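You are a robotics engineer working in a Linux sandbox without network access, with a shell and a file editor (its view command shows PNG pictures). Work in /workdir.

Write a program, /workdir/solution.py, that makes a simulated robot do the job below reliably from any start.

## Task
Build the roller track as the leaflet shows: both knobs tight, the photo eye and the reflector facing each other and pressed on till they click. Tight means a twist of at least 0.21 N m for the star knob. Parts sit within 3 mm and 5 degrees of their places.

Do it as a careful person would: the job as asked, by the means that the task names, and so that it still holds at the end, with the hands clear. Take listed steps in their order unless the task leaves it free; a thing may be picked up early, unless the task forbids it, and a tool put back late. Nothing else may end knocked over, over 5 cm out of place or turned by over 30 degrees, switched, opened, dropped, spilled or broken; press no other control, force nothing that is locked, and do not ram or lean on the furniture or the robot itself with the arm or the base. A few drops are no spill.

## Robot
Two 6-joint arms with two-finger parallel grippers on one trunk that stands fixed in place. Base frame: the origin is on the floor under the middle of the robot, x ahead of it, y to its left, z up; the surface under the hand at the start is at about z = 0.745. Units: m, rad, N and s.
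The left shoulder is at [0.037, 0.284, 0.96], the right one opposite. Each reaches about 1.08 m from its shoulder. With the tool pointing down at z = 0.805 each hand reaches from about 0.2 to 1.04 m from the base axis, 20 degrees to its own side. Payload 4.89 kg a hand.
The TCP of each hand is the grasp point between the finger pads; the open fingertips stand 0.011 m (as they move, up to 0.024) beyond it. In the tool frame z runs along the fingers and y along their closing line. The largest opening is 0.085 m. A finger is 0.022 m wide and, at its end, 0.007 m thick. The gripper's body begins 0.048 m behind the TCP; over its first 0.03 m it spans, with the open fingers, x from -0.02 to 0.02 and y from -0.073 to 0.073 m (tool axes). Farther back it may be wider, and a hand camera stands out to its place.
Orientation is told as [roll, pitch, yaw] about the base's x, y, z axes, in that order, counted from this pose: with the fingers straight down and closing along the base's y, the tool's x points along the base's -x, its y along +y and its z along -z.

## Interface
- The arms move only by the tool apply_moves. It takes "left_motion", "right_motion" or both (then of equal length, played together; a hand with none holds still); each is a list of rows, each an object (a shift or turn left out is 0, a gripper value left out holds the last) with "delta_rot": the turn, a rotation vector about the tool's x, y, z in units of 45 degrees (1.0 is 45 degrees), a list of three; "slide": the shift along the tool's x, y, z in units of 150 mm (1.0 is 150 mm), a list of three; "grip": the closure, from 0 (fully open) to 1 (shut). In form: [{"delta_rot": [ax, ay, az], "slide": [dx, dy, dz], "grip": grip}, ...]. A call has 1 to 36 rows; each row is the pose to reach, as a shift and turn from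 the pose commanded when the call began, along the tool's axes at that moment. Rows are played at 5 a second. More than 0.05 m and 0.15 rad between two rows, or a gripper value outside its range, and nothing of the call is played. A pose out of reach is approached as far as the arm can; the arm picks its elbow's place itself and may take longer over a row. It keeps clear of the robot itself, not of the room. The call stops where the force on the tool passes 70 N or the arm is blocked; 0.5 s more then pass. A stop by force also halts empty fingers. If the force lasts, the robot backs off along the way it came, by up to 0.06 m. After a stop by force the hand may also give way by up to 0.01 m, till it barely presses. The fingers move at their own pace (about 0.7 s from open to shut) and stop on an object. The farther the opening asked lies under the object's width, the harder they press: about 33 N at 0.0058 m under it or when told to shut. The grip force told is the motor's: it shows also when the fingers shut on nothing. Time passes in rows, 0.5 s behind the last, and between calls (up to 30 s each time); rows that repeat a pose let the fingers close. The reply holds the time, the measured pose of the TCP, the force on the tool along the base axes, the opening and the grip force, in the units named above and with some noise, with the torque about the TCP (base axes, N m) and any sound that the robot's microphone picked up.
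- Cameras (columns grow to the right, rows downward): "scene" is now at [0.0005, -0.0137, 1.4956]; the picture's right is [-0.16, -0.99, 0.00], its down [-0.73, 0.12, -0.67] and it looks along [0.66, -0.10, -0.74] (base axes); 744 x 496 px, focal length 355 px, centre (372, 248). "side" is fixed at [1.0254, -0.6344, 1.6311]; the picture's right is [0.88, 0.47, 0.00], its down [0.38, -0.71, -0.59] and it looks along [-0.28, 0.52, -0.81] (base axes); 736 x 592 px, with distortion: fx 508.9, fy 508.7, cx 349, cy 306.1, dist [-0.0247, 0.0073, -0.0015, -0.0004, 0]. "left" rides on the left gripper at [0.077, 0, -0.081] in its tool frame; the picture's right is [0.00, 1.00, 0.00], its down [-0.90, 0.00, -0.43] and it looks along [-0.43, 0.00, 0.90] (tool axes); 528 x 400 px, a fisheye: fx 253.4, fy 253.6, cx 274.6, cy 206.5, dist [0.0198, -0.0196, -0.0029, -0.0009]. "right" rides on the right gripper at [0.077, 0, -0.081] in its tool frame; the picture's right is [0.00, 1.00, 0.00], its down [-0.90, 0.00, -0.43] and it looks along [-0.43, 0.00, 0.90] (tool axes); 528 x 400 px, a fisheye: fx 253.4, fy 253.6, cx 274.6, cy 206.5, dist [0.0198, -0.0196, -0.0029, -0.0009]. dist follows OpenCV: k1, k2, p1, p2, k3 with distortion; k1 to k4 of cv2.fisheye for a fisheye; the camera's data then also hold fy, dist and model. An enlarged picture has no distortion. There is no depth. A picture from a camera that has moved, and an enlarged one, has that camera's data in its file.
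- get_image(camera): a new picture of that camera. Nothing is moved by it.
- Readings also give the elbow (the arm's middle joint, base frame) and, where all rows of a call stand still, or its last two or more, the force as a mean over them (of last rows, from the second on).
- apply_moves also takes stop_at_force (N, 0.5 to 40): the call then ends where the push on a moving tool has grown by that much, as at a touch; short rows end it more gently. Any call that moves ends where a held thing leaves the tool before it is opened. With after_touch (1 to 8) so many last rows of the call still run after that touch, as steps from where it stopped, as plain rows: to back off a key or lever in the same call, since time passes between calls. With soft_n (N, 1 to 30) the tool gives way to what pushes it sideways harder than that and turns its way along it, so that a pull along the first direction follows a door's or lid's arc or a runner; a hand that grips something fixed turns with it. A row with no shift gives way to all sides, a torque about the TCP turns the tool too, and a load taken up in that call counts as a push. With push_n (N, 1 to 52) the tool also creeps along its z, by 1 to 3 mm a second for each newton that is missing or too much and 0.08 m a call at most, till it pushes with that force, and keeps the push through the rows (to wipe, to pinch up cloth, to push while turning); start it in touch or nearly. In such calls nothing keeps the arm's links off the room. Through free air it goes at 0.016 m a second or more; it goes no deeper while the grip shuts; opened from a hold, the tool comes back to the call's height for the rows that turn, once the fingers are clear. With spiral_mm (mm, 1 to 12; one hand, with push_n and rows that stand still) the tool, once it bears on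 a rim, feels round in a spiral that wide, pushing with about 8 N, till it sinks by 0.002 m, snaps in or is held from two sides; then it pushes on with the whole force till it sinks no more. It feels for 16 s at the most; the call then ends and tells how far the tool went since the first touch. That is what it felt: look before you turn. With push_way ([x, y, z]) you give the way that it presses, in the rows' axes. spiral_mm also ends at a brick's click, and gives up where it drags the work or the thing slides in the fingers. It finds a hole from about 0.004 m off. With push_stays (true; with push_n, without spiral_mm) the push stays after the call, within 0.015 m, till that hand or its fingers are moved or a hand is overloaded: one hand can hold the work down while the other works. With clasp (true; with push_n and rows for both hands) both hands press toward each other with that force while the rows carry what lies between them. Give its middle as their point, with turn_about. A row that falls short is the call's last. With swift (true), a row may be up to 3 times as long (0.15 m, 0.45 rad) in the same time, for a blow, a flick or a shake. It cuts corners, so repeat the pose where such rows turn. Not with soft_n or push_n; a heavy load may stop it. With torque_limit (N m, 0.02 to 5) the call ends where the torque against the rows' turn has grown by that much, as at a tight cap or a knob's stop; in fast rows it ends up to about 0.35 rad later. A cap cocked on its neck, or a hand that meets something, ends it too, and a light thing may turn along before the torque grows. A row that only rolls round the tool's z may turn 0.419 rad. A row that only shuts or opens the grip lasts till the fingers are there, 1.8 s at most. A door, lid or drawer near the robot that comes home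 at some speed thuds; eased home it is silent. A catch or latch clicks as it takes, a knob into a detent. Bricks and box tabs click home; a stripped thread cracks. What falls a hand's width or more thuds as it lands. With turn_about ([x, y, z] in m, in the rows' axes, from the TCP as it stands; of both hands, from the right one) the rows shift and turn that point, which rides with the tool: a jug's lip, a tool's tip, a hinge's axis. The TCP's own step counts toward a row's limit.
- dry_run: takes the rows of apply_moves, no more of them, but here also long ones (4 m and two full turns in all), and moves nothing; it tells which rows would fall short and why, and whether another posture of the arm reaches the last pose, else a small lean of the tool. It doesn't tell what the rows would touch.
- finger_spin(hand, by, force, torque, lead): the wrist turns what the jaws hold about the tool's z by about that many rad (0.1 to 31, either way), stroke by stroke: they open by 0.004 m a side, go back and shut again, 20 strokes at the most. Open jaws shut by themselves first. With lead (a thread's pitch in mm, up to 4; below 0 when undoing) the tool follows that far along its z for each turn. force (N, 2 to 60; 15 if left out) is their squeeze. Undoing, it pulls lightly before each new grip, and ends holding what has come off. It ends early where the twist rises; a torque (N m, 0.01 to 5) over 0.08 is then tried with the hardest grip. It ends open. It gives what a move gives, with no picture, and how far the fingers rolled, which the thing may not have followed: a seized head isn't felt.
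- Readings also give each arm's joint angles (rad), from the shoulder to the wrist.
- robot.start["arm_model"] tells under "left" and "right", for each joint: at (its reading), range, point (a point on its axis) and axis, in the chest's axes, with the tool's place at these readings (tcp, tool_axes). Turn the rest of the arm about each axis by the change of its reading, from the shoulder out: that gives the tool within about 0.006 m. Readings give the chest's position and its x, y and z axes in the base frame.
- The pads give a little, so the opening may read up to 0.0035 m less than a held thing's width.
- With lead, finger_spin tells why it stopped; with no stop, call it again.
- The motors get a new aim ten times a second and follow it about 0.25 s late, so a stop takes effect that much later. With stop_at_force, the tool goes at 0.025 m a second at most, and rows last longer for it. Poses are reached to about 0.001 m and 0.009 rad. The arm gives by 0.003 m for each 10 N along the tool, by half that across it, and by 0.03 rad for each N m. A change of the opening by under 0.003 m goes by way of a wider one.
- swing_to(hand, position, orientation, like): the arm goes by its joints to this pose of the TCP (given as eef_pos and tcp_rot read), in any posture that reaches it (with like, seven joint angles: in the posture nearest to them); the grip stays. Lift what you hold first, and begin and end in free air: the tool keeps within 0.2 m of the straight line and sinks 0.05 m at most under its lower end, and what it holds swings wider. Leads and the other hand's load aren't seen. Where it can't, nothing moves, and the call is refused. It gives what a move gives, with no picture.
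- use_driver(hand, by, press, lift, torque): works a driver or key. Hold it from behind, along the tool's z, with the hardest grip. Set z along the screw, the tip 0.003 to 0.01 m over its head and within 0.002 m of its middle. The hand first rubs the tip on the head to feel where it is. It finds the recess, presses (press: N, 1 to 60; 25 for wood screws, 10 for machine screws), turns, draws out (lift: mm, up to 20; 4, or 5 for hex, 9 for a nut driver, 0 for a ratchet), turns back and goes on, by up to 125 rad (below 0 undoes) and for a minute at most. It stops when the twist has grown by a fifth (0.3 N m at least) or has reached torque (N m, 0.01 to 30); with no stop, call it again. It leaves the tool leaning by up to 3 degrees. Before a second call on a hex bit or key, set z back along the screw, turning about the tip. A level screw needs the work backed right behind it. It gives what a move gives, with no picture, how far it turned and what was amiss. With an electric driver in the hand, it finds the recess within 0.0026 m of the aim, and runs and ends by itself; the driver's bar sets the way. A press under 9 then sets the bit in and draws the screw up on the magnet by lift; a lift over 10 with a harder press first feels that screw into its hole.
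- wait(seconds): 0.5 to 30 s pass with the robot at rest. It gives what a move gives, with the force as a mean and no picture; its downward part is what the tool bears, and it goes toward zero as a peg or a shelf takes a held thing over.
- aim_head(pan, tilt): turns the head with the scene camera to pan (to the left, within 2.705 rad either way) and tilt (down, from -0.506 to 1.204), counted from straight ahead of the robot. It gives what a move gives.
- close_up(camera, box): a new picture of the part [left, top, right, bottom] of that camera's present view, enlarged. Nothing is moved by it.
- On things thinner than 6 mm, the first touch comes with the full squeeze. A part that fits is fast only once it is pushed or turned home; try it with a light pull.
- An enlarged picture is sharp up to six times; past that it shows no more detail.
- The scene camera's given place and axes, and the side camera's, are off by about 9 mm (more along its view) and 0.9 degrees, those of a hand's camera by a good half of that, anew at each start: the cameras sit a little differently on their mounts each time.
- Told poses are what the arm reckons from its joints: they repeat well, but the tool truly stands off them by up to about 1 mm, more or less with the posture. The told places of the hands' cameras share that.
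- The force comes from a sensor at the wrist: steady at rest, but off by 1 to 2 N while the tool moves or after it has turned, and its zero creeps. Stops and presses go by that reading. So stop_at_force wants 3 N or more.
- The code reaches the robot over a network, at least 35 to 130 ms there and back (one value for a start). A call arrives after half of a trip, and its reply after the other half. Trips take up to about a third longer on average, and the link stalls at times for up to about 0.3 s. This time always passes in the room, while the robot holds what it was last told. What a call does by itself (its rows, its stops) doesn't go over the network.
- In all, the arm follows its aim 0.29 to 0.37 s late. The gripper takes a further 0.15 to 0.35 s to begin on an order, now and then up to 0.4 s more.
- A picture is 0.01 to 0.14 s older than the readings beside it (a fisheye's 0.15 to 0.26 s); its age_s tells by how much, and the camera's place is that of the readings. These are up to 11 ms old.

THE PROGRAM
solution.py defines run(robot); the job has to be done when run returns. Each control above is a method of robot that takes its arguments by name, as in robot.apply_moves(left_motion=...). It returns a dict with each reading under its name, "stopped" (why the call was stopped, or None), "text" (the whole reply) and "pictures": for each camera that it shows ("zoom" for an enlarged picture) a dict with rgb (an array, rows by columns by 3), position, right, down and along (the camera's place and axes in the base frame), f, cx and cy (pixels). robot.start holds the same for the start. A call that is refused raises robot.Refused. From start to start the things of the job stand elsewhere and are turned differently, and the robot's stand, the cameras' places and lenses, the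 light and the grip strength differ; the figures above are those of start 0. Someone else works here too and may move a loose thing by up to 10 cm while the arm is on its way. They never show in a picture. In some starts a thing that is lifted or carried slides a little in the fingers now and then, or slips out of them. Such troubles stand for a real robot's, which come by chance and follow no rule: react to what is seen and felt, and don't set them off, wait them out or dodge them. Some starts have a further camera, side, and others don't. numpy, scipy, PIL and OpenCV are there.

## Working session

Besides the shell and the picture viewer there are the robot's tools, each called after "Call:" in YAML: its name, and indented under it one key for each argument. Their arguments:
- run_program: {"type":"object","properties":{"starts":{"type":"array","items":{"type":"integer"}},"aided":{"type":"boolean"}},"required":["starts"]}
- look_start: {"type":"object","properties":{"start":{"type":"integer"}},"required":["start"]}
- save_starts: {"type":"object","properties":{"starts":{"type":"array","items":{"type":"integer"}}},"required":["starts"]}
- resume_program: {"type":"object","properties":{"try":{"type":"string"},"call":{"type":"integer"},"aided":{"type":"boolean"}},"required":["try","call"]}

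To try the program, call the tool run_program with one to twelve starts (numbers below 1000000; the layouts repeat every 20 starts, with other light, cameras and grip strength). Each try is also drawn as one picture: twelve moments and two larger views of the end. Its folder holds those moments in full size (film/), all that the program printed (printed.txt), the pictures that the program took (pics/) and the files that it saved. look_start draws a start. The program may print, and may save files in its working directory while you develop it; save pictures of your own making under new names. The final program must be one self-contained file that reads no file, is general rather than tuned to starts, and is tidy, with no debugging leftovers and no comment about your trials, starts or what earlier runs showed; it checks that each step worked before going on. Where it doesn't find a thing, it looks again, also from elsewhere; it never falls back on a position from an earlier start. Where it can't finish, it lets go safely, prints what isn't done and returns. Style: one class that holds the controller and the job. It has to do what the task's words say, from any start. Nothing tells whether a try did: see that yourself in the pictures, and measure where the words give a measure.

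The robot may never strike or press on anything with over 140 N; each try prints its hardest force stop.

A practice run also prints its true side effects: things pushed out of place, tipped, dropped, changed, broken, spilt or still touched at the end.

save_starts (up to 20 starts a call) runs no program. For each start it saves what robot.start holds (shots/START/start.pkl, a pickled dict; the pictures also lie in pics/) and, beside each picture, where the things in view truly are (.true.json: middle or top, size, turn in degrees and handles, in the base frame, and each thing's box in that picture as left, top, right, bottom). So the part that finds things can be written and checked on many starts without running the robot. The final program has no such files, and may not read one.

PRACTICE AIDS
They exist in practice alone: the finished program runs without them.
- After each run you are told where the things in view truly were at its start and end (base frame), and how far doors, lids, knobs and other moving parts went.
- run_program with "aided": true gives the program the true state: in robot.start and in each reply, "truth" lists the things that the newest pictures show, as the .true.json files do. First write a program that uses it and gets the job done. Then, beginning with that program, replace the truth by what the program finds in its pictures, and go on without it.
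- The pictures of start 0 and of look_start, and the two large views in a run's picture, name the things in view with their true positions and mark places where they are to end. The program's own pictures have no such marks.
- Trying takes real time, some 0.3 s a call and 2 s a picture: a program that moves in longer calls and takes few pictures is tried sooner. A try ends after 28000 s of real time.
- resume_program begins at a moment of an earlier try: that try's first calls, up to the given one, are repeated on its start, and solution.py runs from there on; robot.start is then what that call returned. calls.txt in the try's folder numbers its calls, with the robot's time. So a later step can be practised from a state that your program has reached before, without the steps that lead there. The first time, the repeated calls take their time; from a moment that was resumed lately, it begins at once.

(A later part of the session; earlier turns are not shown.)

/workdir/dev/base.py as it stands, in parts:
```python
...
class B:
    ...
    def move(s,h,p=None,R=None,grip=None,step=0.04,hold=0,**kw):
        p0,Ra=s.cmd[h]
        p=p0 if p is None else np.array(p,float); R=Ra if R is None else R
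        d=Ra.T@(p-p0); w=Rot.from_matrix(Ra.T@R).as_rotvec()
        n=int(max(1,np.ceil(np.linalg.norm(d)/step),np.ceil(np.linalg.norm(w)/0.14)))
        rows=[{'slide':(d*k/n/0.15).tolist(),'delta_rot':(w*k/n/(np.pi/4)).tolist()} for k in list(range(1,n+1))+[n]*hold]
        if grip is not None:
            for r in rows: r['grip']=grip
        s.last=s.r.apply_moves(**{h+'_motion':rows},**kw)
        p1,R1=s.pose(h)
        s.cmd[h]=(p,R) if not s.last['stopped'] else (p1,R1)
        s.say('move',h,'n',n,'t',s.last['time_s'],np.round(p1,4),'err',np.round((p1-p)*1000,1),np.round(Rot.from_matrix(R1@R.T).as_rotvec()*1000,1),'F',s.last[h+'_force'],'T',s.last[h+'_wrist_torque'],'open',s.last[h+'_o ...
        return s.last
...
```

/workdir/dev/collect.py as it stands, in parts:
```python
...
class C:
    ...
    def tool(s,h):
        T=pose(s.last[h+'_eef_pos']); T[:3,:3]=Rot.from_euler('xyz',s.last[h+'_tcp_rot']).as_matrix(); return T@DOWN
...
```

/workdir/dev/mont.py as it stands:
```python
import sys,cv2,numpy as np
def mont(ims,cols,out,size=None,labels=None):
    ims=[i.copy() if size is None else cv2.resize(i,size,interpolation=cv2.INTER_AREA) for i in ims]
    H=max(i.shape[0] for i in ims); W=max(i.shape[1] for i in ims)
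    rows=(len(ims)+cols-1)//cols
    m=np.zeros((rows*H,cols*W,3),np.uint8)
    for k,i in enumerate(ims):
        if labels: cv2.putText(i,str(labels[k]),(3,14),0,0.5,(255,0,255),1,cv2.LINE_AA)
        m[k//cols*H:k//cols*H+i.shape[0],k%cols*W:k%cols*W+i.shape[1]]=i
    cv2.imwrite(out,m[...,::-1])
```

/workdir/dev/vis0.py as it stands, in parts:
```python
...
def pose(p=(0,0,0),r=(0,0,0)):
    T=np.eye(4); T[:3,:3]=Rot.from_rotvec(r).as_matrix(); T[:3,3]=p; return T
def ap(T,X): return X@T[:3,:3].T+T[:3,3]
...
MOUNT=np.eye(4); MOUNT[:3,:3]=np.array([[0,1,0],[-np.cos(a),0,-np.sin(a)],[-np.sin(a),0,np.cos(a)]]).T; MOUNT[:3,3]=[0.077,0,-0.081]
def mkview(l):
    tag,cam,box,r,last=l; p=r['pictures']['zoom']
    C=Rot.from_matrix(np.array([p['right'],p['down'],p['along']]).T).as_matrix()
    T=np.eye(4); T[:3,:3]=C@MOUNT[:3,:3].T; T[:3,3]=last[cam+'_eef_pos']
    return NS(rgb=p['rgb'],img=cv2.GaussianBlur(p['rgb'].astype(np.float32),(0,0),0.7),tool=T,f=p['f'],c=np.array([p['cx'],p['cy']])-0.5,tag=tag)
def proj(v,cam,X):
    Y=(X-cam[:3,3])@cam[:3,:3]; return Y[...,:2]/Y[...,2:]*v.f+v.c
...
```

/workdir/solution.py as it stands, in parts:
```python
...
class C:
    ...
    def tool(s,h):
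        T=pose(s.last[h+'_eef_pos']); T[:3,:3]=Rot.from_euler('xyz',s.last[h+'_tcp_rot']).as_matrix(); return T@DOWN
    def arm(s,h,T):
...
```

```bash
cd /workdir && cat > dev/data.py <<'EOF'
import glob,pickle,re
def logs():
    for f in sorted(glob.glob('/workdir/runs/00[78]_start*/log.pkl'),key=lambda f:int(re.findall(r'start(\d+)',f)[0])):
        T,L=pickle.load(open(f,'rb')); yield int(re.findall(r'start(\d+)',f)[0]),T,L
EOF
cat > /tmp/c.py <<'EOF'
import sys; sys.path.insert(0,'dev')
from vis0 import *; from mont import mont; from data import logs
S={}; mos=[]
def feat(rgb):
    g=np.log(rgb.astype(np.float32)+6); return np.stack([g[...,0]-g[...,1],g[...,2]-g[...,1],g.mean(-1)],-1)
for s,T,L in logs():
    tabs=[]; acc=np.zeros((400,700,3)); best=np.full((400,700),9.)
    for l in L:
        v=mkview(l); F=feat(v.img); cam=v.tool@MOUNT
        f=F[::4,::4].reshape(-1,3); m=np.array([-0.25,0.15])
        for r in (.2,.12,.08,.06,.06): sel=(np.linalg.norm(f[:,:2]-m,axis=1)<r)&(f[:,2]>4); m=f[sel,:2].mean(0)
        tab=np.r_[m,np.median(f[sel,2])]; tabs.append(np.r_[tab,l[1]=='left'])
        if v.tag=='survey':
            xs,ys=np.meshgrid(np.arange(1.0,.2001,-.002),np.arange(.7,-.6999,-.002),indexing='ij')
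            X=np.stack([xs,ys,np.full_like(xs,.757)],-1); g=proj(v,cam,X).astype(np.float32); d=np.hypot(xs-cam[0,3],ys-cam[1,3])
            ok=(g.min(-1)>0)&(g.max(-1)<527)&(g[...,1]<470)&(d<best); best[ok]=d[ok]; acc[ok]=cv2.remap(v.rgb,g[...,0],g[...,1],1)[ok]
        for t in T:
            if t['name']!=v.tag: continue
            P=pose([*t['centre'][:2],t['foot_top_z'][1]],[0,0,np.radians(t['yaw'])]); n=t['name']
            pts={'side frame':[(x,0,0) for x in(-.084,-.042,0,.042,.084)],'guide rail':[(x,0,0) for x in(-.08,0,.08)],'star knob':[(.009,0,0),(-.009,0,0),(0,.009,0),(0,-.009,0)],'photo eye':[(.006,-.004,0),(-.006,-.004,0),(.006,.004,0)],'reflector':[(0,0,0)],'end stop':[(0,0,0)],'conveyor roller':[(0,y,-.003) for y in(-.02,0,.02)],'roller cradle':[(0,y,-.016) for y in(-.08,-.026,.026,.08)]}[n]
            u=proj(v,cam,ap(P,np.array(pts,float))).round().astype(int)
            if u.min()>=0 and u.max()<528: S.setdefault(n,[]).append(np.median(F[u[:,1],u[:,0]],0)-tab)
        if v.tag=='cal':
            t=T[0]; P=pose([*t['centre'][:2],.761],[0,0,np.radians(t['yaw'])])
            for x in (-.1,0,.1):
                u=proj(v,cam,ap(P,np.array([[x,-.045,0]])))[0].round().astype(int)
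                if u.min()>=0 and u.max()<528: S.setdefault('bed',[]).append(F[u[1],u[0]]-tab)
    tabs=np.array(tabs); print(s,*[(tabs[tabs[:,3]==k].mean(0)[:3].round(2),tabs[tabs[:,3]==k].std(0)[:3].round(2)) for k in (0,1)])
    mos.append(acc.astype(np.uint8))
for n,a in S.items(): a=np.array(a); print(n,len(a),*[np.percentile(a[:,k],[3,20,50,80,97]).round(2) for k in range(3)])
mont(mos,3,'/tmp/a.png',size=(630,360))
EOF
python3 /tmp/c.py | sed 's/array//g'
```

```text
1 (([-0.16,  0.06,  5.1 ], dtype=float32), ([0.01, 0.01, 0.1 ], dtype=float32)) (([-0.18,  0.1 ,  4.96], dtype=float32), ([0.01, 0.01, 0.11], dtype=float32))
2 (([-0.23,  0.14,  4.82], dtype=float32), ([0.  , 0.  , 0.06], dtype=float32)) (([-0.24,  0.14,  5.  ], dtype=float32), ([0.  , 0.  , 0.11], dtype=float32))
3 (([-0.18,  0.08,  5.  ], dtype=float32), ([0.01, 0.  , 0.06], dtype=float32)) (([-0.2 ,  0.12,  4.98], dtype=float32), ([0.  , 0.  , 0.07], dtype=float32))
4 (([-0.23,  0.13,  5.05], dtype=float32), ([0.01, 0.  , 0.11], dtype=float32)) (([-0.23,  0.15,  5.1 ], dtype=float32), ([0.01, 0.  , 0.07], dtype=float32))
5 (([-0.26,  0.11,  4.85], dtype=float32), ([0.  , 0.  , 0.06], dtype=float32)) (([-0.25,  0.15,  5.04], dtype=float32), ([0.04, 0.02, 0.1 ], dtype=float32))
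6 (([-0.26,  0.13,  4.81], dtype=float32), ([0.  , 0.  , 0.07], dtype=float32)) (([-0.23,  0.11,  4.83], dtype=float32), ([0.  , 0.  , 0.09], dtype=float32))
9 (([-0.23,  0.11,  5.03], dtype=float32), ([0.  , 0.  , 0.07], dtype=float32)) (([-0.19,  0.09,  4.9 ], dtype=float32), ([0.01, 0.  , 0.07], dtype=float32))
10 (([-0.18,  0.09,  4.92], dtype=float32), ([0.  , 0.01, 0.12], dtype=float32)) (([-0.22,  0.12,  4.82], dtype=float32), ([0.  , 0.  , 0.12], dtype=float32))
11 (([-0.24,  0.13,  4.99], dtype=float32), ([0.01, 0.01, 0.13], dtype=float32)) (([-0.27,  0.15,  5.03], dtype=float32), ([0.04, 0.03, 0.12], dtype=float32))
13 (([-0.21,  0.07,  5.02], dtype=float32), ([0.01, 0.01, 0.1 ], dtype=float32)) (([-0.17,  0.06,  4.89], dtype=float32), ([0.01, 0.01, 0.13], dtype=float32))
14 (([-0.27,  0.11,  4.74], dtype=float32), ([0.01, 0.  , 0.15], dtype=float32)) (([-0.22,  0.08,  4.89], dtype=float32), ([0.02, 0.01, 0.15], dtype=float32))
17 (([-0.22,  0.11,  4.88], dtype=float32), ([0.  , 0.  , 0.05], dtype=float32)) (([-0.25,  0.15,  4.85], dtype=float32), ([0.  , 0.  , 0.08], dtype=float32))
bed 288 [0.09 0.12 0.14 0.15 0.17] [-0.12 -0.1  -0.09 -0.07 -0.04] [-0.94 -0.79 -0.66 -0.49 -0.25]
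side frame 41 [0.15 0.17 0.18 0.19 0.2 ] [-0.14 -0.13 -0.12 -0.11 -0.09] [-0.1   0.08  0.16  0.22  0.51]
guide rail 43 [-0.71 -0.64 -0.55 -0.51 -0.4 ] [-0.58 -0.54 -0.52 -0.51 -0.45] [-0.63 -0.49 -0.4  -0.32 -0.26]
end stop 11 [0.34 0.37 0.38 0.38 0.39] [-1.86 -1.52 -1.44 -1.42 -1.39] [-0.25 -0.19 -0.15 -0.08 -0.03]
conveyor roller 73 [-0.45 -0.36 -0.29 -0.23 -0.17] [0.31 0.35 0.38 0.41 0.45] [-0.55 -0.38 -0.28 -0.17  0.06]
star knob 28 [0.15 0.16 0.17 0.18 0.2 ] [-0.14 -0.13 -0.12 -0.11 -0.09] [-1.36 -1.28 -1.21 -1.13 -1.1 ]
photo eye 12 [0.06 0.45 0.75 0.76 0.79] [-1.09 -1.01 -0.97 -0.57 -0.18] [-0.56 -0.4  -0.27 -0.23 -0.23]
roller cradle 9 [-0.01  0.13  0.15  0.16  0.17] [-0.11 -0.11 -0.09 -0.07  0.09] [-0.58 -0.5  -0.4  -0.3  -0.26]
reflector 11 [0.17 0.19 0.2  0.21 0.21] [-0.16 -0.15 -0.14 -0.14 -0.13] [0.32 0.4  0.42 0.45 0.5 ]
```

View /tmp/a.png

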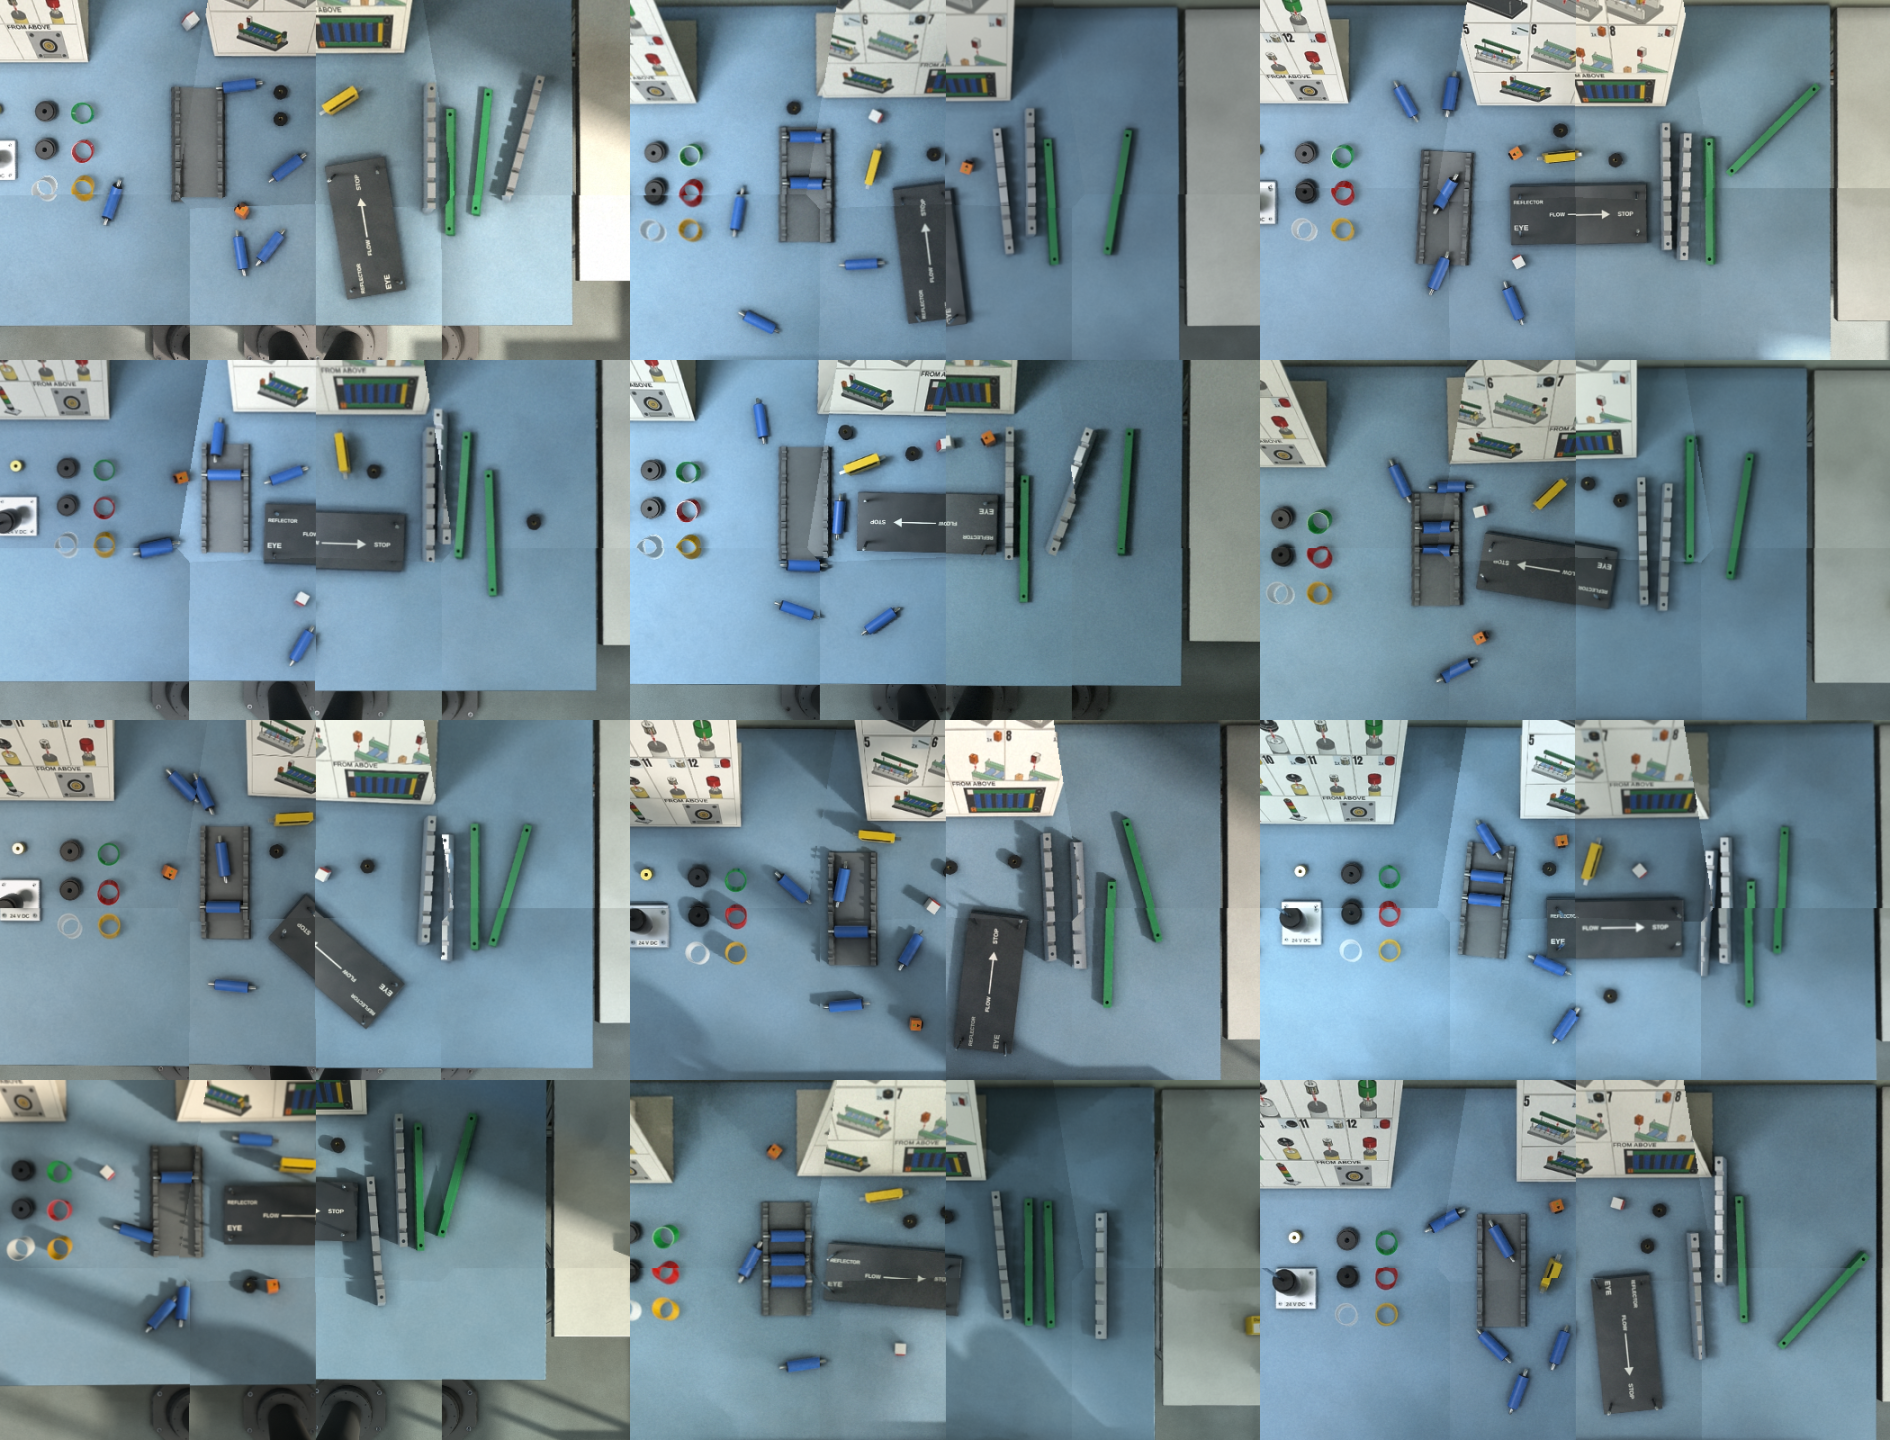

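```bash
cd /workdir
cat > src/10_head.py <<'EOF'
"""Builds the roller track: side frames, rollers, end stop, guide rails, knobs, photo eye, reflector.

Everything is found with the hand cameras. Each part has a model of convex solids that is fitted to the
pictures: on the table before it is gripped, in the fingers before it is set down, and in its place after.
Poses are 4 x 4 matrices; a part's origin is the middle of its underside, or of a roller's axis.
"""
from itertools import combinations, product
from types import SimpleNamespace as Record

import cv2
import numpy as np
from scipy.optimize import least_squares
from scipy.spatial import ConvexHull
from scipy.spatial.transform import Rotation

MM = 0.001
TABLE = 0.745
SIDE = {"left": 1, "right": -1}
DOWN = np.diag([-1.0, 1.0, -1.0, 1.0])
CAMERA_PLACE, CAMERA_TILT = (0.077, 0.0, -0.081), 0.4445
FISHEYE_F, FISHEYE_CENTRE, FISHEYE_SIZE = 253.4, (274.6, 206.5), (528, 400)

# The bed's frame has x along the flow arrow; sizes in mm.
POST_X, POST_Y = 128, 46
NOTCHES = (-105, -63, -21, 21, 63, 105)
BED_TOP, FRAME_TOP, RAIL_TOP, STUD_TOP, POST_TOP = 16, 50, 68, 76, 86

# The map of the table: x and y limits and the side of a cell.
MAP_X, MAP_Y, CELL = (0.16, 1.10), (-0.76, 0.76), 0.002


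class RollerTrack:
EOF
cat > src/20_geometry.py <<'EOF'
    # ------------------------------------------------------------------ poses and solids

    @staticmethod
    def pose(shift=(0, 0, 0), turn=(0, 0, 0)):
        shift = np.asarray(shift, float)
        matrix = np.zeros(shift.shape[:-1] + (4, 4))
        matrix[..., :3, :3] = Rotation.from_rotvec(turn).as_matrix()
        matrix[..., :3, 3], matrix[..., 3, 3] = shift, 1
        return matrix

    def at(self, x=0, y=0, z=0, yaw=0):
        """A pose from a shift in mm and a turn about z."""
        return self.pose(np.array([x, y, z]) * MM, (0, 0, yaw))

    @staticmethod
    def carry(pose, points):
        return points @ np.swapaxes(pose[..., :3, :3], -1, -2) + pose[..., None, :3, 3]

    @staticmethod
    def apart(one, other):
        """The distance and the angle between two poses."""
        step = np.linalg.inv(one) @ other
        return np.linalg.norm(step[:3, 3]), Rotation.from_matrix(step[:3, :3]).magnitude()

    @staticmethod
    def solid(corners, colour=None):
        corners = np.array(corners, float) * MM
        planes = ConvexHull(corners).equations
        first = np.unique(planes.round(6) + 0.0, axis=0, return_index=True)[1]
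        return Record(corners=corners, planes=planes[first], colour=colour)

    def block(self, x, y, z, colour=None):
        """A box; each side is given by its two limits, or by one number for plus and minus."""
        return self.solid(list(product(*[(-s, s) if np.isscalar(s) else s for s in (x, y, z)])), colour)

    def rod(self, axis, middle, rings, colour=None):
        """A round solid along an axis, from its rings (place on the axis, radius)."""
        angles = np.linspace(0, 2 * np.pi, 24, endpoint=False)
        circle = np.c_[np.cos(angles), np.sin(angles)] * 1.005
        return self.solid(np.vstack([np.insert(middle + radius * circle, axis, place, axis=1)
                                     for place, radius in rings]), colour)

    def shape(self, solids, marks=(), spacing=1.5):
        """A model: points along the solids' edges and the marks' outlines, and coloured points on the faces."""
        lines, skin, colours = [], [], []
        for solid in solids:
            on = np.abs(solid.corners @ solid.planes[:, :3].T + solid.planes[:, 3]) < 1e-7
            for i, j in combinations(range(len(solid.planes)), 2):
                ends = solid.corners[on[:, i] & on[:, j]]
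                if len(ends) == 2:
                    lines.append((*ends, solid.planes[i, :3], solid.planes[j, :3]))
            for face, plane in zip(on.T, solid.planes) if solid.colour else ():
                corners = solid.corners[face]
                middle, area = corners.mean(0), np.prod(np.linalg.svd(corners - corners.mean(0))[1][:2])
                for k in range(int(np.clip(area / (3 * spacing * MM) ** 2, 1, 40))):
                    share = 0.9 * np.sqrt((k * 0.618 + 0.5) % 1)
                    skin.append([middle + share * (corners[k % len(corners)] - middle), plane[:3]])
                    colours.append(solid.colour)
        up = np.array([0.0, 0.0, 1.0])
        for outline in marks:
            outline = np.array(outline, float) * MM
            lines += [(start, end, up, up) for start, end in zip(outline, np.roll(outline, 1, axis=0))]
        edges = []
        for start, end, one, other in lines:
            length = np.linalg.norm(end - start)
            count = max(1, round(length / (spacing * MM)))
            edges += [[start + (end - start) * (k + 0.5) / count, (end - start) / length, one, other]
                      for k in range(count)]
        edges = np.array(edges)
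        aside = (edges[:, 2] - edges[:, 3]) * 0.1 * MM
        flush = self.inside(solids, edges[:, 0] + aside) | self.inside(solids, edges[:, 0] - aside)
        flush &= np.abs(aside).any(axis=1)
        corners = np.vstack([solid.corners for solid in solids])
        return Record(solids=solids, edges=edges[~flush], skin=np.array(skin).reshape(-1, 2, 3),
                      colours=np.array(colours), corners=corners, middle=(corners.min(0) + corners.max(0)) / 2)

    @staticmethod
    def inside(solids, points):
        return np.any([(points @ s.planes[:, :3].T + s.planes[:, 3]).max(1) < -1e-6 for s in solids], axis=0)

    def make_shapes(self):
        def ring(x, y, z, radius):
            return [(x + radius * np.cos(a), y + radius * np.sin(a), z) for a in np.arange(16) * np.pi / 8]

        def tooth(low, high, chamfers):
            profile = [(low, 24), (high, 24), (low, 32.5), (high, 32.5),
                       (low + 1.5 * chamfers[0], 34), (high - 1.5 * chamfers[1], 34)]
            profile = [p for k, p in enumerate(profile) if k not in (2, 3) or chamfers[k - 2]]
            return self.solid([(x, y, z) for x, z in profile for y in (-8, 8)], "light")

        posts = [self.rod(2, (-POST_X, y), ((BED_TOP, 3), (POST_TOP - 5, 3), (POST_TOP, 1.2)))
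                 for y in (-POST_Y, POST_Y)]
        studs = [self.rod(2, (POST_X, y), ((BED_TOP, 3), (STUD_TOP - 1, 3), (STUD_TOP, 2.2)))
                 for y in (-POST_Y, POST_Y)]
        arrow = [(x, y, BED_TOP) for x, y in ((-23, 1.6), (52, 1.6), (52, 10), (70, 0), (52, -10), (52, -1.6), (-23, -1.6))]
        limits = [-140] + [n + s for n in NOTCHES for s in (-4.4, 4.4)] + [140]
        teeth = [tooth(limits[2 * k], limits[2 * k + 1], (k > 0, k < 6)) for k in range(7)]
        pegs = [self.block((x - 4, x + 4), (y - 2, y + 2), (14, 20))
                for x in (-48, 48) for y in np.add.outer(np.arange(-2, 3) * 52, (-7, 7)).ravel()]
        return {
            "bed": self.shape([self.block(149.8, 64.8, (0, BED_TOP), "dark")] + posts + studs, [arrow], 3),
            "frame": self.shape([self.block(140, 8, (0, 24))] + teeth,
                                [ring(x, 0, 34, 3.7) for x in (-POST_X, POST_X)], 2.5),
            "rail": self.shape([self.block(140, 8, (0, 18), "green")],
                               [ring(x, 0, 18, 3.7) for x in (-POST_X, POST_X)], 2.5),
            "roller": self.shape([self.rod(0, (0, 0), ((-36, 12), (36, 12)), "blue"),
                                  self.rod(0, (0, 0), ((-52, 4), (52, 4)))]),
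            "stop": self.shape([self.block(37, 8, (0, 52), "yellow"), self.block(52, 4, (22, 30)),
                                self.block(30, 10, (38, 46))]),
            "knob": self.shape([self.rod(2, (0, 0), ((0, 15.2), (16, 15.2)), "black")], [ring(0, 0, 16, 4.3)]),
            "eye": self.shape([self.block(11, 11, (0, 30), "orange"), self.rod(0, (0, 18), ((11, 8), (16, 8)))],
                              [[(1, -4.5, 30), (8, 0, 30), (1, 4.5, 30)]], 1),
            "reflector": self.shape([self.block(11, 11, (0, 30), "light"),
                                     self.block((11, 14), 10, (3, 27), "red")], spacing=1),
            "cradle": self.shape([self.block(56, 125, (0, 4), "dark"), self.block((-52, -44), 125, (4, 14)),
                                  self.block((44, 52), 125, (4, 14))] + pegs, spacing=4),
        }

    @staticmethod
    def fingertip(opening):
        """How far the fingertips stand beyond the TCP."""
        return np.sqrt(0.057 ** 2 - (opening / 2 - 0.0056) ** 2) - 0.0328

    def gripper(self, opening):
        """The solids of a hand in its tool frame."""
        gap, tip = opening / 2 / MM, self.fingertip(opening) / MM
        solids = [self.block(22, 44, (-78, -48)), self.block(40, 44, (-240, -70)),
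                  self.block((55, 100), 22, (-125, -62))]
        for side in (-1, 1):
            solids += [self.block(11, (side * gap, side * (gap + 7.5)), (tip - 38, tip)),
                       self.block(8, (side * (gap + 7), side * (gap + 15)), (tip - 38, tip - 7)),
                       self.solid([(x, side * y, z) for x in (-20, 20) for y, z in (
                           (gap + 1, tip - 36), (gap + 20, tip - 33), (gap + 34, tip - 42),
                           (6, -75), (74, -55), (74, -75))])]
        return solids

EOF
cat > src/40_vision.py <<'EOF'
    # ------------------------------------------------------------------ pictures

    def make_view(self, hand, picture):
        axes = Rotation.from_matrix(np.array([picture["right"], picture["down"], picture["along"]]).T).as_matrix()
        tool = self.pose(self.reading[hand + "_eef_pos"])
        tool[:3, :3] = axes @ self.told_mount[:3, :3].T
        rgb = np.asarray(picture["rgb"], np.float32)
        return Record(hand=hand, tool=tool, f=picture["f"], centre=np.array([picture["cx"], picture["cy"]]) - 0.5,
                      size=np.array(rgb.shape[1::-1]), tone=cv2.GaussianBlur(rgb, (0, 0), 0.7), ridges=None,
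                      colours=self.colour_maps(hand, rgb), fingers=self.gripper(self.reading[hand + "_opening"]))

    def colour_maps(self, hand, rgb):
        """How well each pixel suits each colour, judged against the table's own tint and brightness."""
        def ramp(value, low, high):
            return np.clip((value - low) / (high - low), 0, 1).astype(np.float32)

        logs = np.log(cv2.GaussianBlur(rgb, (0, 0), 0.9) + 6)
        tint, level = logs[..., (0, 2)] - logs[..., 1:2], logs.mean(-1)
        table, sample = self.table_tint[hand], tint[::3, ::3][level[::3, ::3] > 4]
        for reach in (0.1, 0.08, 0.06, 0.05):
            near = np.linalg.norm(sample - table, axis=1) < reach
            if near.sum() > 1500:
                table = sample[near].mean(0)
        self.table_tint[hand] = 0.7 * self.table_tint[hand] + 0.3 * table
        red, blue = np.moveaxis(tint - table - (0.19, -0.12), -1, 0)
        strength, hue = np.hypot(red, blue), np.degrees(np.arctan2(blue, red))

        def coloured(middle, width, least):
            off = np.abs((hue - middle + 180) % 360 - 180)
            return ramp(off, width + 5, width - 5) * ramp(strength, 0.75 * least, 1.25 * least)

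        maps = {"blue": coloured(132, 22, 0.45), "green": coloured(210, 28, 0.4), "yellow": coloured(275, 16, 0.6),
                "orange": coloured(307, 16, 0.55), "red": coloured(355, 28, 0.4), "brass": coloured(285, 30, 0.3)}
        maps["table"] = coloured(150, 35, 0.125) * (1 - maps["blue"])
        weight = cv2.resize(maps["table"] * (level > 3.8), None, fx=0.125, fy=0.125, interpolation=cv2.INTER_AREA)
        small = cv2.resize(level * maps["table"] * (level > 3.8), weight.shape[::-1], interpolation=cv2.INTER_AREA)
        usual = (small.sum() + 4.9) / (weight.sum() + 1)
        around = (cv2.GaussianBlur(small, (0, 0), 2.5) + 0.02 * usual) / (cv2.GaussianBlur(weight, (0, 0), 2.5) + 0.02)
        level -= cv2.resize(around.astype(np.float32), level.shape[::-1])
        grey = ramp(strength, 0.17, 0.09)
        maps["light"] = grey * ramp(level, -0.25, -0.05)
        maps["dark"] = grey * ramp(level, -0.05, -0.25)
        maps["black"] = ramp(strength, 0.3, 0.2) * ramp(level, -0.5, -0.8)
        maps["table"] *= ramp(level, -1.3, -0.9)
        return maps

    def camera(self, view):
        return view.tool @ self.mount[view.hand]

    def project(self, view, points, camera=None):
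        seen = self.carry(np.linalg.inv(self.camera(view) if camera is None else camera), points)
        return seen[..., :2] / np.maximum(seen[..., 2:], 0.01) * view.f + view.centre

    def in_sight(self, view, points, blockers=()):
        """Which points are in the picture and hidden by neither the hand nor the blockers (solids, pose)."""
        pixels = self.project(view, points)
        free = np.all((pixels > 4) & (pixels < view.size - 5), axis=1)
        for solids, pose in [(view.fingers, view.tool), *blockers]:
            back = np.linalg.inv(pose)
            eye, ends = (back @ self.camera(view))[:3, 3], self.carry(back, points)
            for solid in solids:
                outside = solid.planes[:, :3] @ eye + solid.planes[:, 3] + 0.05 * MM
                if outside.max() > 0:
                    rate = (ends - eye) @ solid.planes[:, :3].T + 1e-12
                    enter = np.where(rate < 0, -outside / rate, 0).max(1)
                    free &= enter > np.where(rate > 0, -outside / rate, 1).min(1).clip(max=1)
        return free

    def features(self, view, shape, pose, blockers):
        """The model's edge points and upward skin points that the view can show."""
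        blockers = [(shape.solids, pose), *blockers]
        eye = (np.linalg.inv(pose) @ self.camera(view))[:3, 3]
        facing = np.einsum("nkj,nj->nk", shape.edges[:, 2:], eye - shape.edges[:, 0]) > 0
        bend = np.einsum("nj,nj->n", shape.edges[:, 2], shape.edges[:, 3])
        edges = shape.edges[np.where((bend > 0.8) & (bend < 0.999), facing[:, 0] != facing[:, 1], facing.any(1))]
        edges = edges[self.in_sight(view, self.carry(pose, edges[:, 0]), blockers)]
        shown = (np.einsum("nj,nj->n", shape.skin[:, 1], eye - shape.skin[:, 0]) > 0)
        shown &= shape.skin[:, 1] @ pose[2, :3] > (0.3 if "light" in shape.colours else -0.3)
        shown &= self.in_sight(view, self.carry(pose, shape.skin[:, 0]), blockers)
        return Record(view=view, points=edges[:, 0], along=edges[:, 1], skin=shape.skin[shown, 0],
                      colours=shape.colours[shown])

    def edge_normals(self, seen, pose):
        pixels = self.project(seen.view, self.carry(pose, seen.points))
        along = self.project(seen.view, self.carry(pose, seen.points + seen.along * 1e-4)) - pixels
        return pixels, along[:, ::-1] * (-1, 1) / (np.linalg.norm(along, axis=1, keepdims=True) + 1e-12)

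    @staticmethod
    def ridge_maps(view):
        """For eight directions, how clearly an edge across that direction runs through each pixel."""
        if view.ridges is None:
            roots = np.sqrt(view.tone + 10)
            dx, dy = cv2.Sobel(roots, -1, 1, 0, scale=1 / 8), cv2.Sobel(roots, -1, 0, 1, scale=1 / 8)
            view.ridges = []
            for angle in np.arange(8) * np.pi / 8:
                across = np.linalg.norm(dx * np.cos(angle) + dy * np.sin(angle), axis=2)
                along = np.linalg.norm(dy * np.cos(angle) - dx * np.sin(angle), axis=2)
                clear = np.maximum(across - along - 0.03, 0).astype(np.float32)
                view.ridges.append(clear / (clear + 0.25))
        return view.ridges

    def match_edges(self, seen, pose, reach):
        """Where the picture shows an edge within reach (pixels) of each model edge point."""
        pixels, normals = self.edge_normals(seen, pose)
        steps = np.arange(-reach - 1, reach + 1.1, 0.5)
        grid = (pixels[:, None] + steps[:, None] * normals[:, None]).astype(np.float32)
        profile = cv2.remap(seen.view.tone, grid[..., 0], grid[..., 1], cv2.INTER_CUBIC, borderMode=cv2.BORDER_REPLICATE)
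        slope, steps = np.linalg.norm(profile[:, 2:] - profile[:, :-2], axis=2), steps[2:-2]
        left, middle, right = slope[:, :-2], slope[:, 1:-1], slope[:, 2:]
        merit = np.where((middle >= left) & (middle > right), middle * np.exp(-(steps / reach) ** 2), 0)
        best = np.arange(len(pixels)), merit.argmax(1)
        finer = 0.25 * (left[best] - right[best]) / np.minimum(left[best] - 2 * middle[best] + right[best], -1e-6)
        weight = np.where(merit[best] > 0, np.clip((middle[best] - 3) / 12, 0, 1), 0)
        return pixels + (steps[best[1]] + finer.clip(-0.25, 0.25))[:, None] * normals, normals, weight

    def rate(self, seen, pose, trials, blur):
        """How well each trial pose near a pose suits the picture: its edges and its colours, both from 0 to 1."""
        view = seen.view

        def cells(points):
            pixels = np.rint(self.project(view, self.carry(trials, points))).astype(int)
            return pixels[..., 1].clip(0, view.size[1] - 1), pixels[..., 0].clip(0, view.size[0] - 1)

        ridges = self.ridge_maps(view)
        if blur >= 1:
            disc = cv2.getStructuringElement(cv2.MORPH_ELLIPSE, (2 * int(blur) + 1,) * 2)
            ridges = [cv2.GaussianBlur(cv2.dilate(ridge, disc), (0, 0), blur / 2) for ridge in ridges]
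        normals = self.edge_normals(seen, pose)[1]
        direction = np.rint(np.arctan2(normals[:, 1], normals[:, 0]) * 8 / np.pi).astype(int) % 8
        stride = 1 + len(trials) * len(direction) // 400000
        edge = np.array(ridges)[(direction[::stride], *cells(seen.points[::stride]))].mean(1)
        shares = [view.colours[colour][cells(seen.skin[seen.colours == colour])] for colour in set(seen.colours)]
        return edge, np.hstack(shares).mean(1) if shares else np.zeros(len(trials))

    def fit(self, view, shape, guess, spread, blockers=(), axes=None, search=True):
        """The model's pose in a view, within a spread (three shifts in mm, three turns in degrees, along the
        base's or the given axes) of a guess, with how well its edges and colours suit; None if out of sight."""
        spread = np.r_[np.multiply(spread[:3], MM), np.radians(spread[3:])]
        frame = self.pose(self.carry(guess, shape.middle)[0])
        frame[:3, :3] = np.eye(3) if axes is None else axes[:3, :3]
        rest = np.linalg.inv(frame) @ guess

        def moved(step):
            return frame @ self.pose(step[..., :3] * spread[:3], step[..., 3:] * spread[3:]) @ rest

        def refine(step):
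            for reach in (3, 2, 1.5):
                seen = self.features(view, shape, moved(step), blockers)
                if len(seen.points) < 12:
                    return None
                found, normals, weight = self.match_edges(seen, moved(step), reach)
                for _ in range(3):
                    nearby = moved(step + np.vstack([np.zeros(6), 1e-3 * np.eye(6)]))
                    off = ((self.project(view, self.carry(nearby, seen.points)) - found) * normals).sum(-1)
                    slope = (off[1:] - off[0]) / 1e-3
                    trust = slope * weight / (1 + (off[0] * 3 / reach) ** 2) ** 2 * min(4, 600 / len(weight))
                    step = step - np.linalg.solve(trust @ slope.T + 4 * np.eye(6), trust @ off[0] + 4 * step)
            pose = moved(step)
            edge, colour = self.rate(seen, pose, pose[None], 0)
            return Record(pose=pose, edge=edge[0], colour=colour[0], seen=seen,
                          merit=edge[0] + 0.5 * colour[0] - 0.01 * step @ step)

        steps = np.zeros((1, 6))
        if search:
            random = np.random.default_rng(0)
            width = np.ones(6)
            for level in range(5):
                seen = self.features(view, shape, moved(steps[0]), blockers)
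                if len(seen.points) < 12:
                    return None
                nearby = self.project(view, self.carry(moved(steps[0] + np.vstack([np.zeros(6), np.eye(6)])), seen.points))
                sweep = np.linalg.norm(nearby[1:] - nearby[0], axis=-1).mean(1)
                steps = np.vstack([steps, steps[random.integers(len(steps), size=1500)]
                                   + random.uniform(-1, 1, (1500, 6)) * width]).clip(-1.2, 1.2)
                blur = (sweep * width).max() / 7
                edge, colour = self.rate(seen, moved(steps[0]), moved(steps), blur)
                steps = steps[np.argsort(-(edge + 0.5 * colour - 0.01 * (steps ** 2).sum(1)))[:30]]
                width = np.minimum(width, 3.2 * blur / (sweep + 1e-9))
                if blur < 1:
                    break
            distinct = [steps[0]]
            for step in steps[1:]:
                if min(np.abs((step - other) * sweep).max() for other in distinct) > 2.5:
                    distinct.append(step)
            steps = distinct[:3]
        return max(filter(None, map(refine, steps)), key=lambda result: result.merit, default=None)

EOF
cat > dev/off.py <<'EOF'
"""offline helpers"""
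import sys,glob,pickle,time,os
sys.path.insert(0,'/workdir/dev')
import numpy as np, cv2
from mont import mont
np.set_printoptions(suppress=True,precision=2,linewidth=200)
src=''.join(open(f).read() for f in sorted(glob.glob('/workdir/src/*.py')))
exec(compile(src,'/tmp/all.py','exec')); open('/tmp/all.py','w').write(src)
_shapes=None
def blank():
    global _shapes
    t=RollerTrack.__new__(RollerTrack)
    a=CAMERA_TILT; M=t.pose(CAMERA_PLACE); M[:3,:3]=np.array([[0,1,0],[-np.cos(a),0,-np.sin(a)],[-np.sin(a),0,np.cos(a)]]).T
    t.told_mount=M; t.mount={h:M.copy() for h in SIDE}; t.table_tint={h:np.array([-.22,.11]) for h in SIDE}
    _shapes=_shapes or t.make_shapes(); t.shapes=_shapes
    return t
def mk(t,l):
    t.reading=l[4]; v=t.make_view(l[1],l[3]['pictures']['zoom']); v.tag=l[0]; return v
def draw(t,v,fits,crop=None,size=400,fingers=False):
    im=v.tone.clip(0,255).astype(np.uint8)
    P=[t.project(v,t.carry(f.pose,f.seen.points)) for f in fits if f]
    lo,hi=np.zeros(2),v.size.astype(float)
    if crop and P:
        A=np.vstack(P); c=(A.min(0)+A.max(0))/2; r=(A.max(0)-A.min(0)).max()/2*crop; lo,hi=c-r,c+r
    k=size/(hi-lo).max(); im=cv2.warpAffine(im,np.array([[k,0,-lo[0]*k],[0,k,-lo[1]*k]]),(size,size),flags=cv2.INTER_CUBIC)
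    for p in P:
        for u in (p-lo)*k: cv2.circle(im,(int(u[0]*16),int(u[1]*16)),8,(255,0,0),-1,cv2.LINE_AA,4)
    if fingers:
        for s in v.fingers[:1]+v.fingers[3:]:
            h=cv2.convexHull(((t.project(v,t.carry(v.tool,s.corners))-lo)*k).clip(-5000,5000).astype(np.int32)); cv2.polylines(im,[h],True,(255,255,0),1)
    return im
KIND={'track bed':'bed','side frame':'frame','guide rail':'rail','conveyor roller':'roller','end stop':'stop','star knob':'knob','photo eye':'eye','reflector':'reflector','roller cradle':'cradle'}
def truepose(t,th):
    k=KIND[th['name']]; yaw=np.radians(th['yaw']); c=np.array(th['centre'])
    if k in('roller','stop','eye'): yaw+=np.pi/2
    if k=='reflector': yaw-=np.pi/2
    T=t.pose([c[0],c[1],c[2] if k=='roller' else TABLE],(0,0,yaw))
    if k=='eye': T=T@t.at(-2.5)
    if k=='reflector': T=T@t.at(-1.5)
    return T
EOF
cat > /tmp/t.py <<'EOF'
exec(open('/workdir/dev/off.py').read())
t0=time.time(); t=blank(); print(time.time()-t0,{k:(len(s.edges),len(s.skin)) for k,s in t.shapes.items()})
L=pickle.load(open('runs/006_start0/log.pkl','rb')); x=pickle.load(open('/tmp/cal0.pkl','rb')); t.mount['right']=t.told_mount@t.pose(x[:3],x[3:6])
import json; T=json.load(open('shots/0/pics/000_scene.true.json'))['things']
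ims=[]
for i,j in ((14,10),(16,10),(17,11),(20,13),(28,7),(26,15),(10,1),(13,4)):
    v=mk(t,L[i]); k=KIND[T[j]['name']]; t0=time.time()
    f=t.fit(v,t.shapes[k],truepose(t,T[j]),(6,6,1,.2,.2,6)); print(k,time.time()-t0,f.edge,f.colour,(f.pose-truepose(t,T[j]))[:3,3]*1000)
    ims.append(draw(t,v,[f],1.1,450))
v=mk(t,L[30]); ims.append(draw(t,v,[],None,450,True))
v=mk(t,L[31]); ims.append(draw(t,v,[],None,450,True))
v=mk(t,L[29]); f=t.fit(v,t.shapes['reflector'],truepose(t,T[14]),(6,6,1,.2,.2,6)); ims.append(draw(t,v,[f],1.2,450))
v=mk(t,L[32]); ims.append(draw(t,v,[],None,450,True))
mont(ims,4,'/tmp/a.png')
EOF
python3 /tmp/t.py
```

```text
0.10150718688964844 {'bed': (3015, 210), 'frame': (788, 251), 'rail': (532, 170), 'roller': (1824, 344), 'stop': (688, 240), 'knob': (424, 152), 'eye': (489, 240), 'reflector': (396, 348), 'cradle': (868, 98)}
stop 0.23465847969055176 0.5484674 0.8214207 [-1.02 -1.53 -0.26]
stop 0.21254706382751465 0.69686484 0.79767126 [-0.52  0.75  0.28]
knob 0.2256474494934082 0.50237757 0.59955585 [ 0.41  0.3  -1.1 ]
eye 0.23534297943115234 0.5370338 0.52518135 [-0.3  -0.58 -1.77]
roller 0.20084357261657715 0.62460953 0.6764403 [-1.2   0.63 -0.17]
cradle 0.2340860366821289 0.4663488 0.5563477 [ 0.53  0.45 -0.6 ]
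frame 0.15996932983398438 0.68962693 0.99918926 [-0.12 -0.01 -0.68]
rail 0.16753482818603516 0.7005324 0.94700897 [ 0.04  0.47 -0.79]
```

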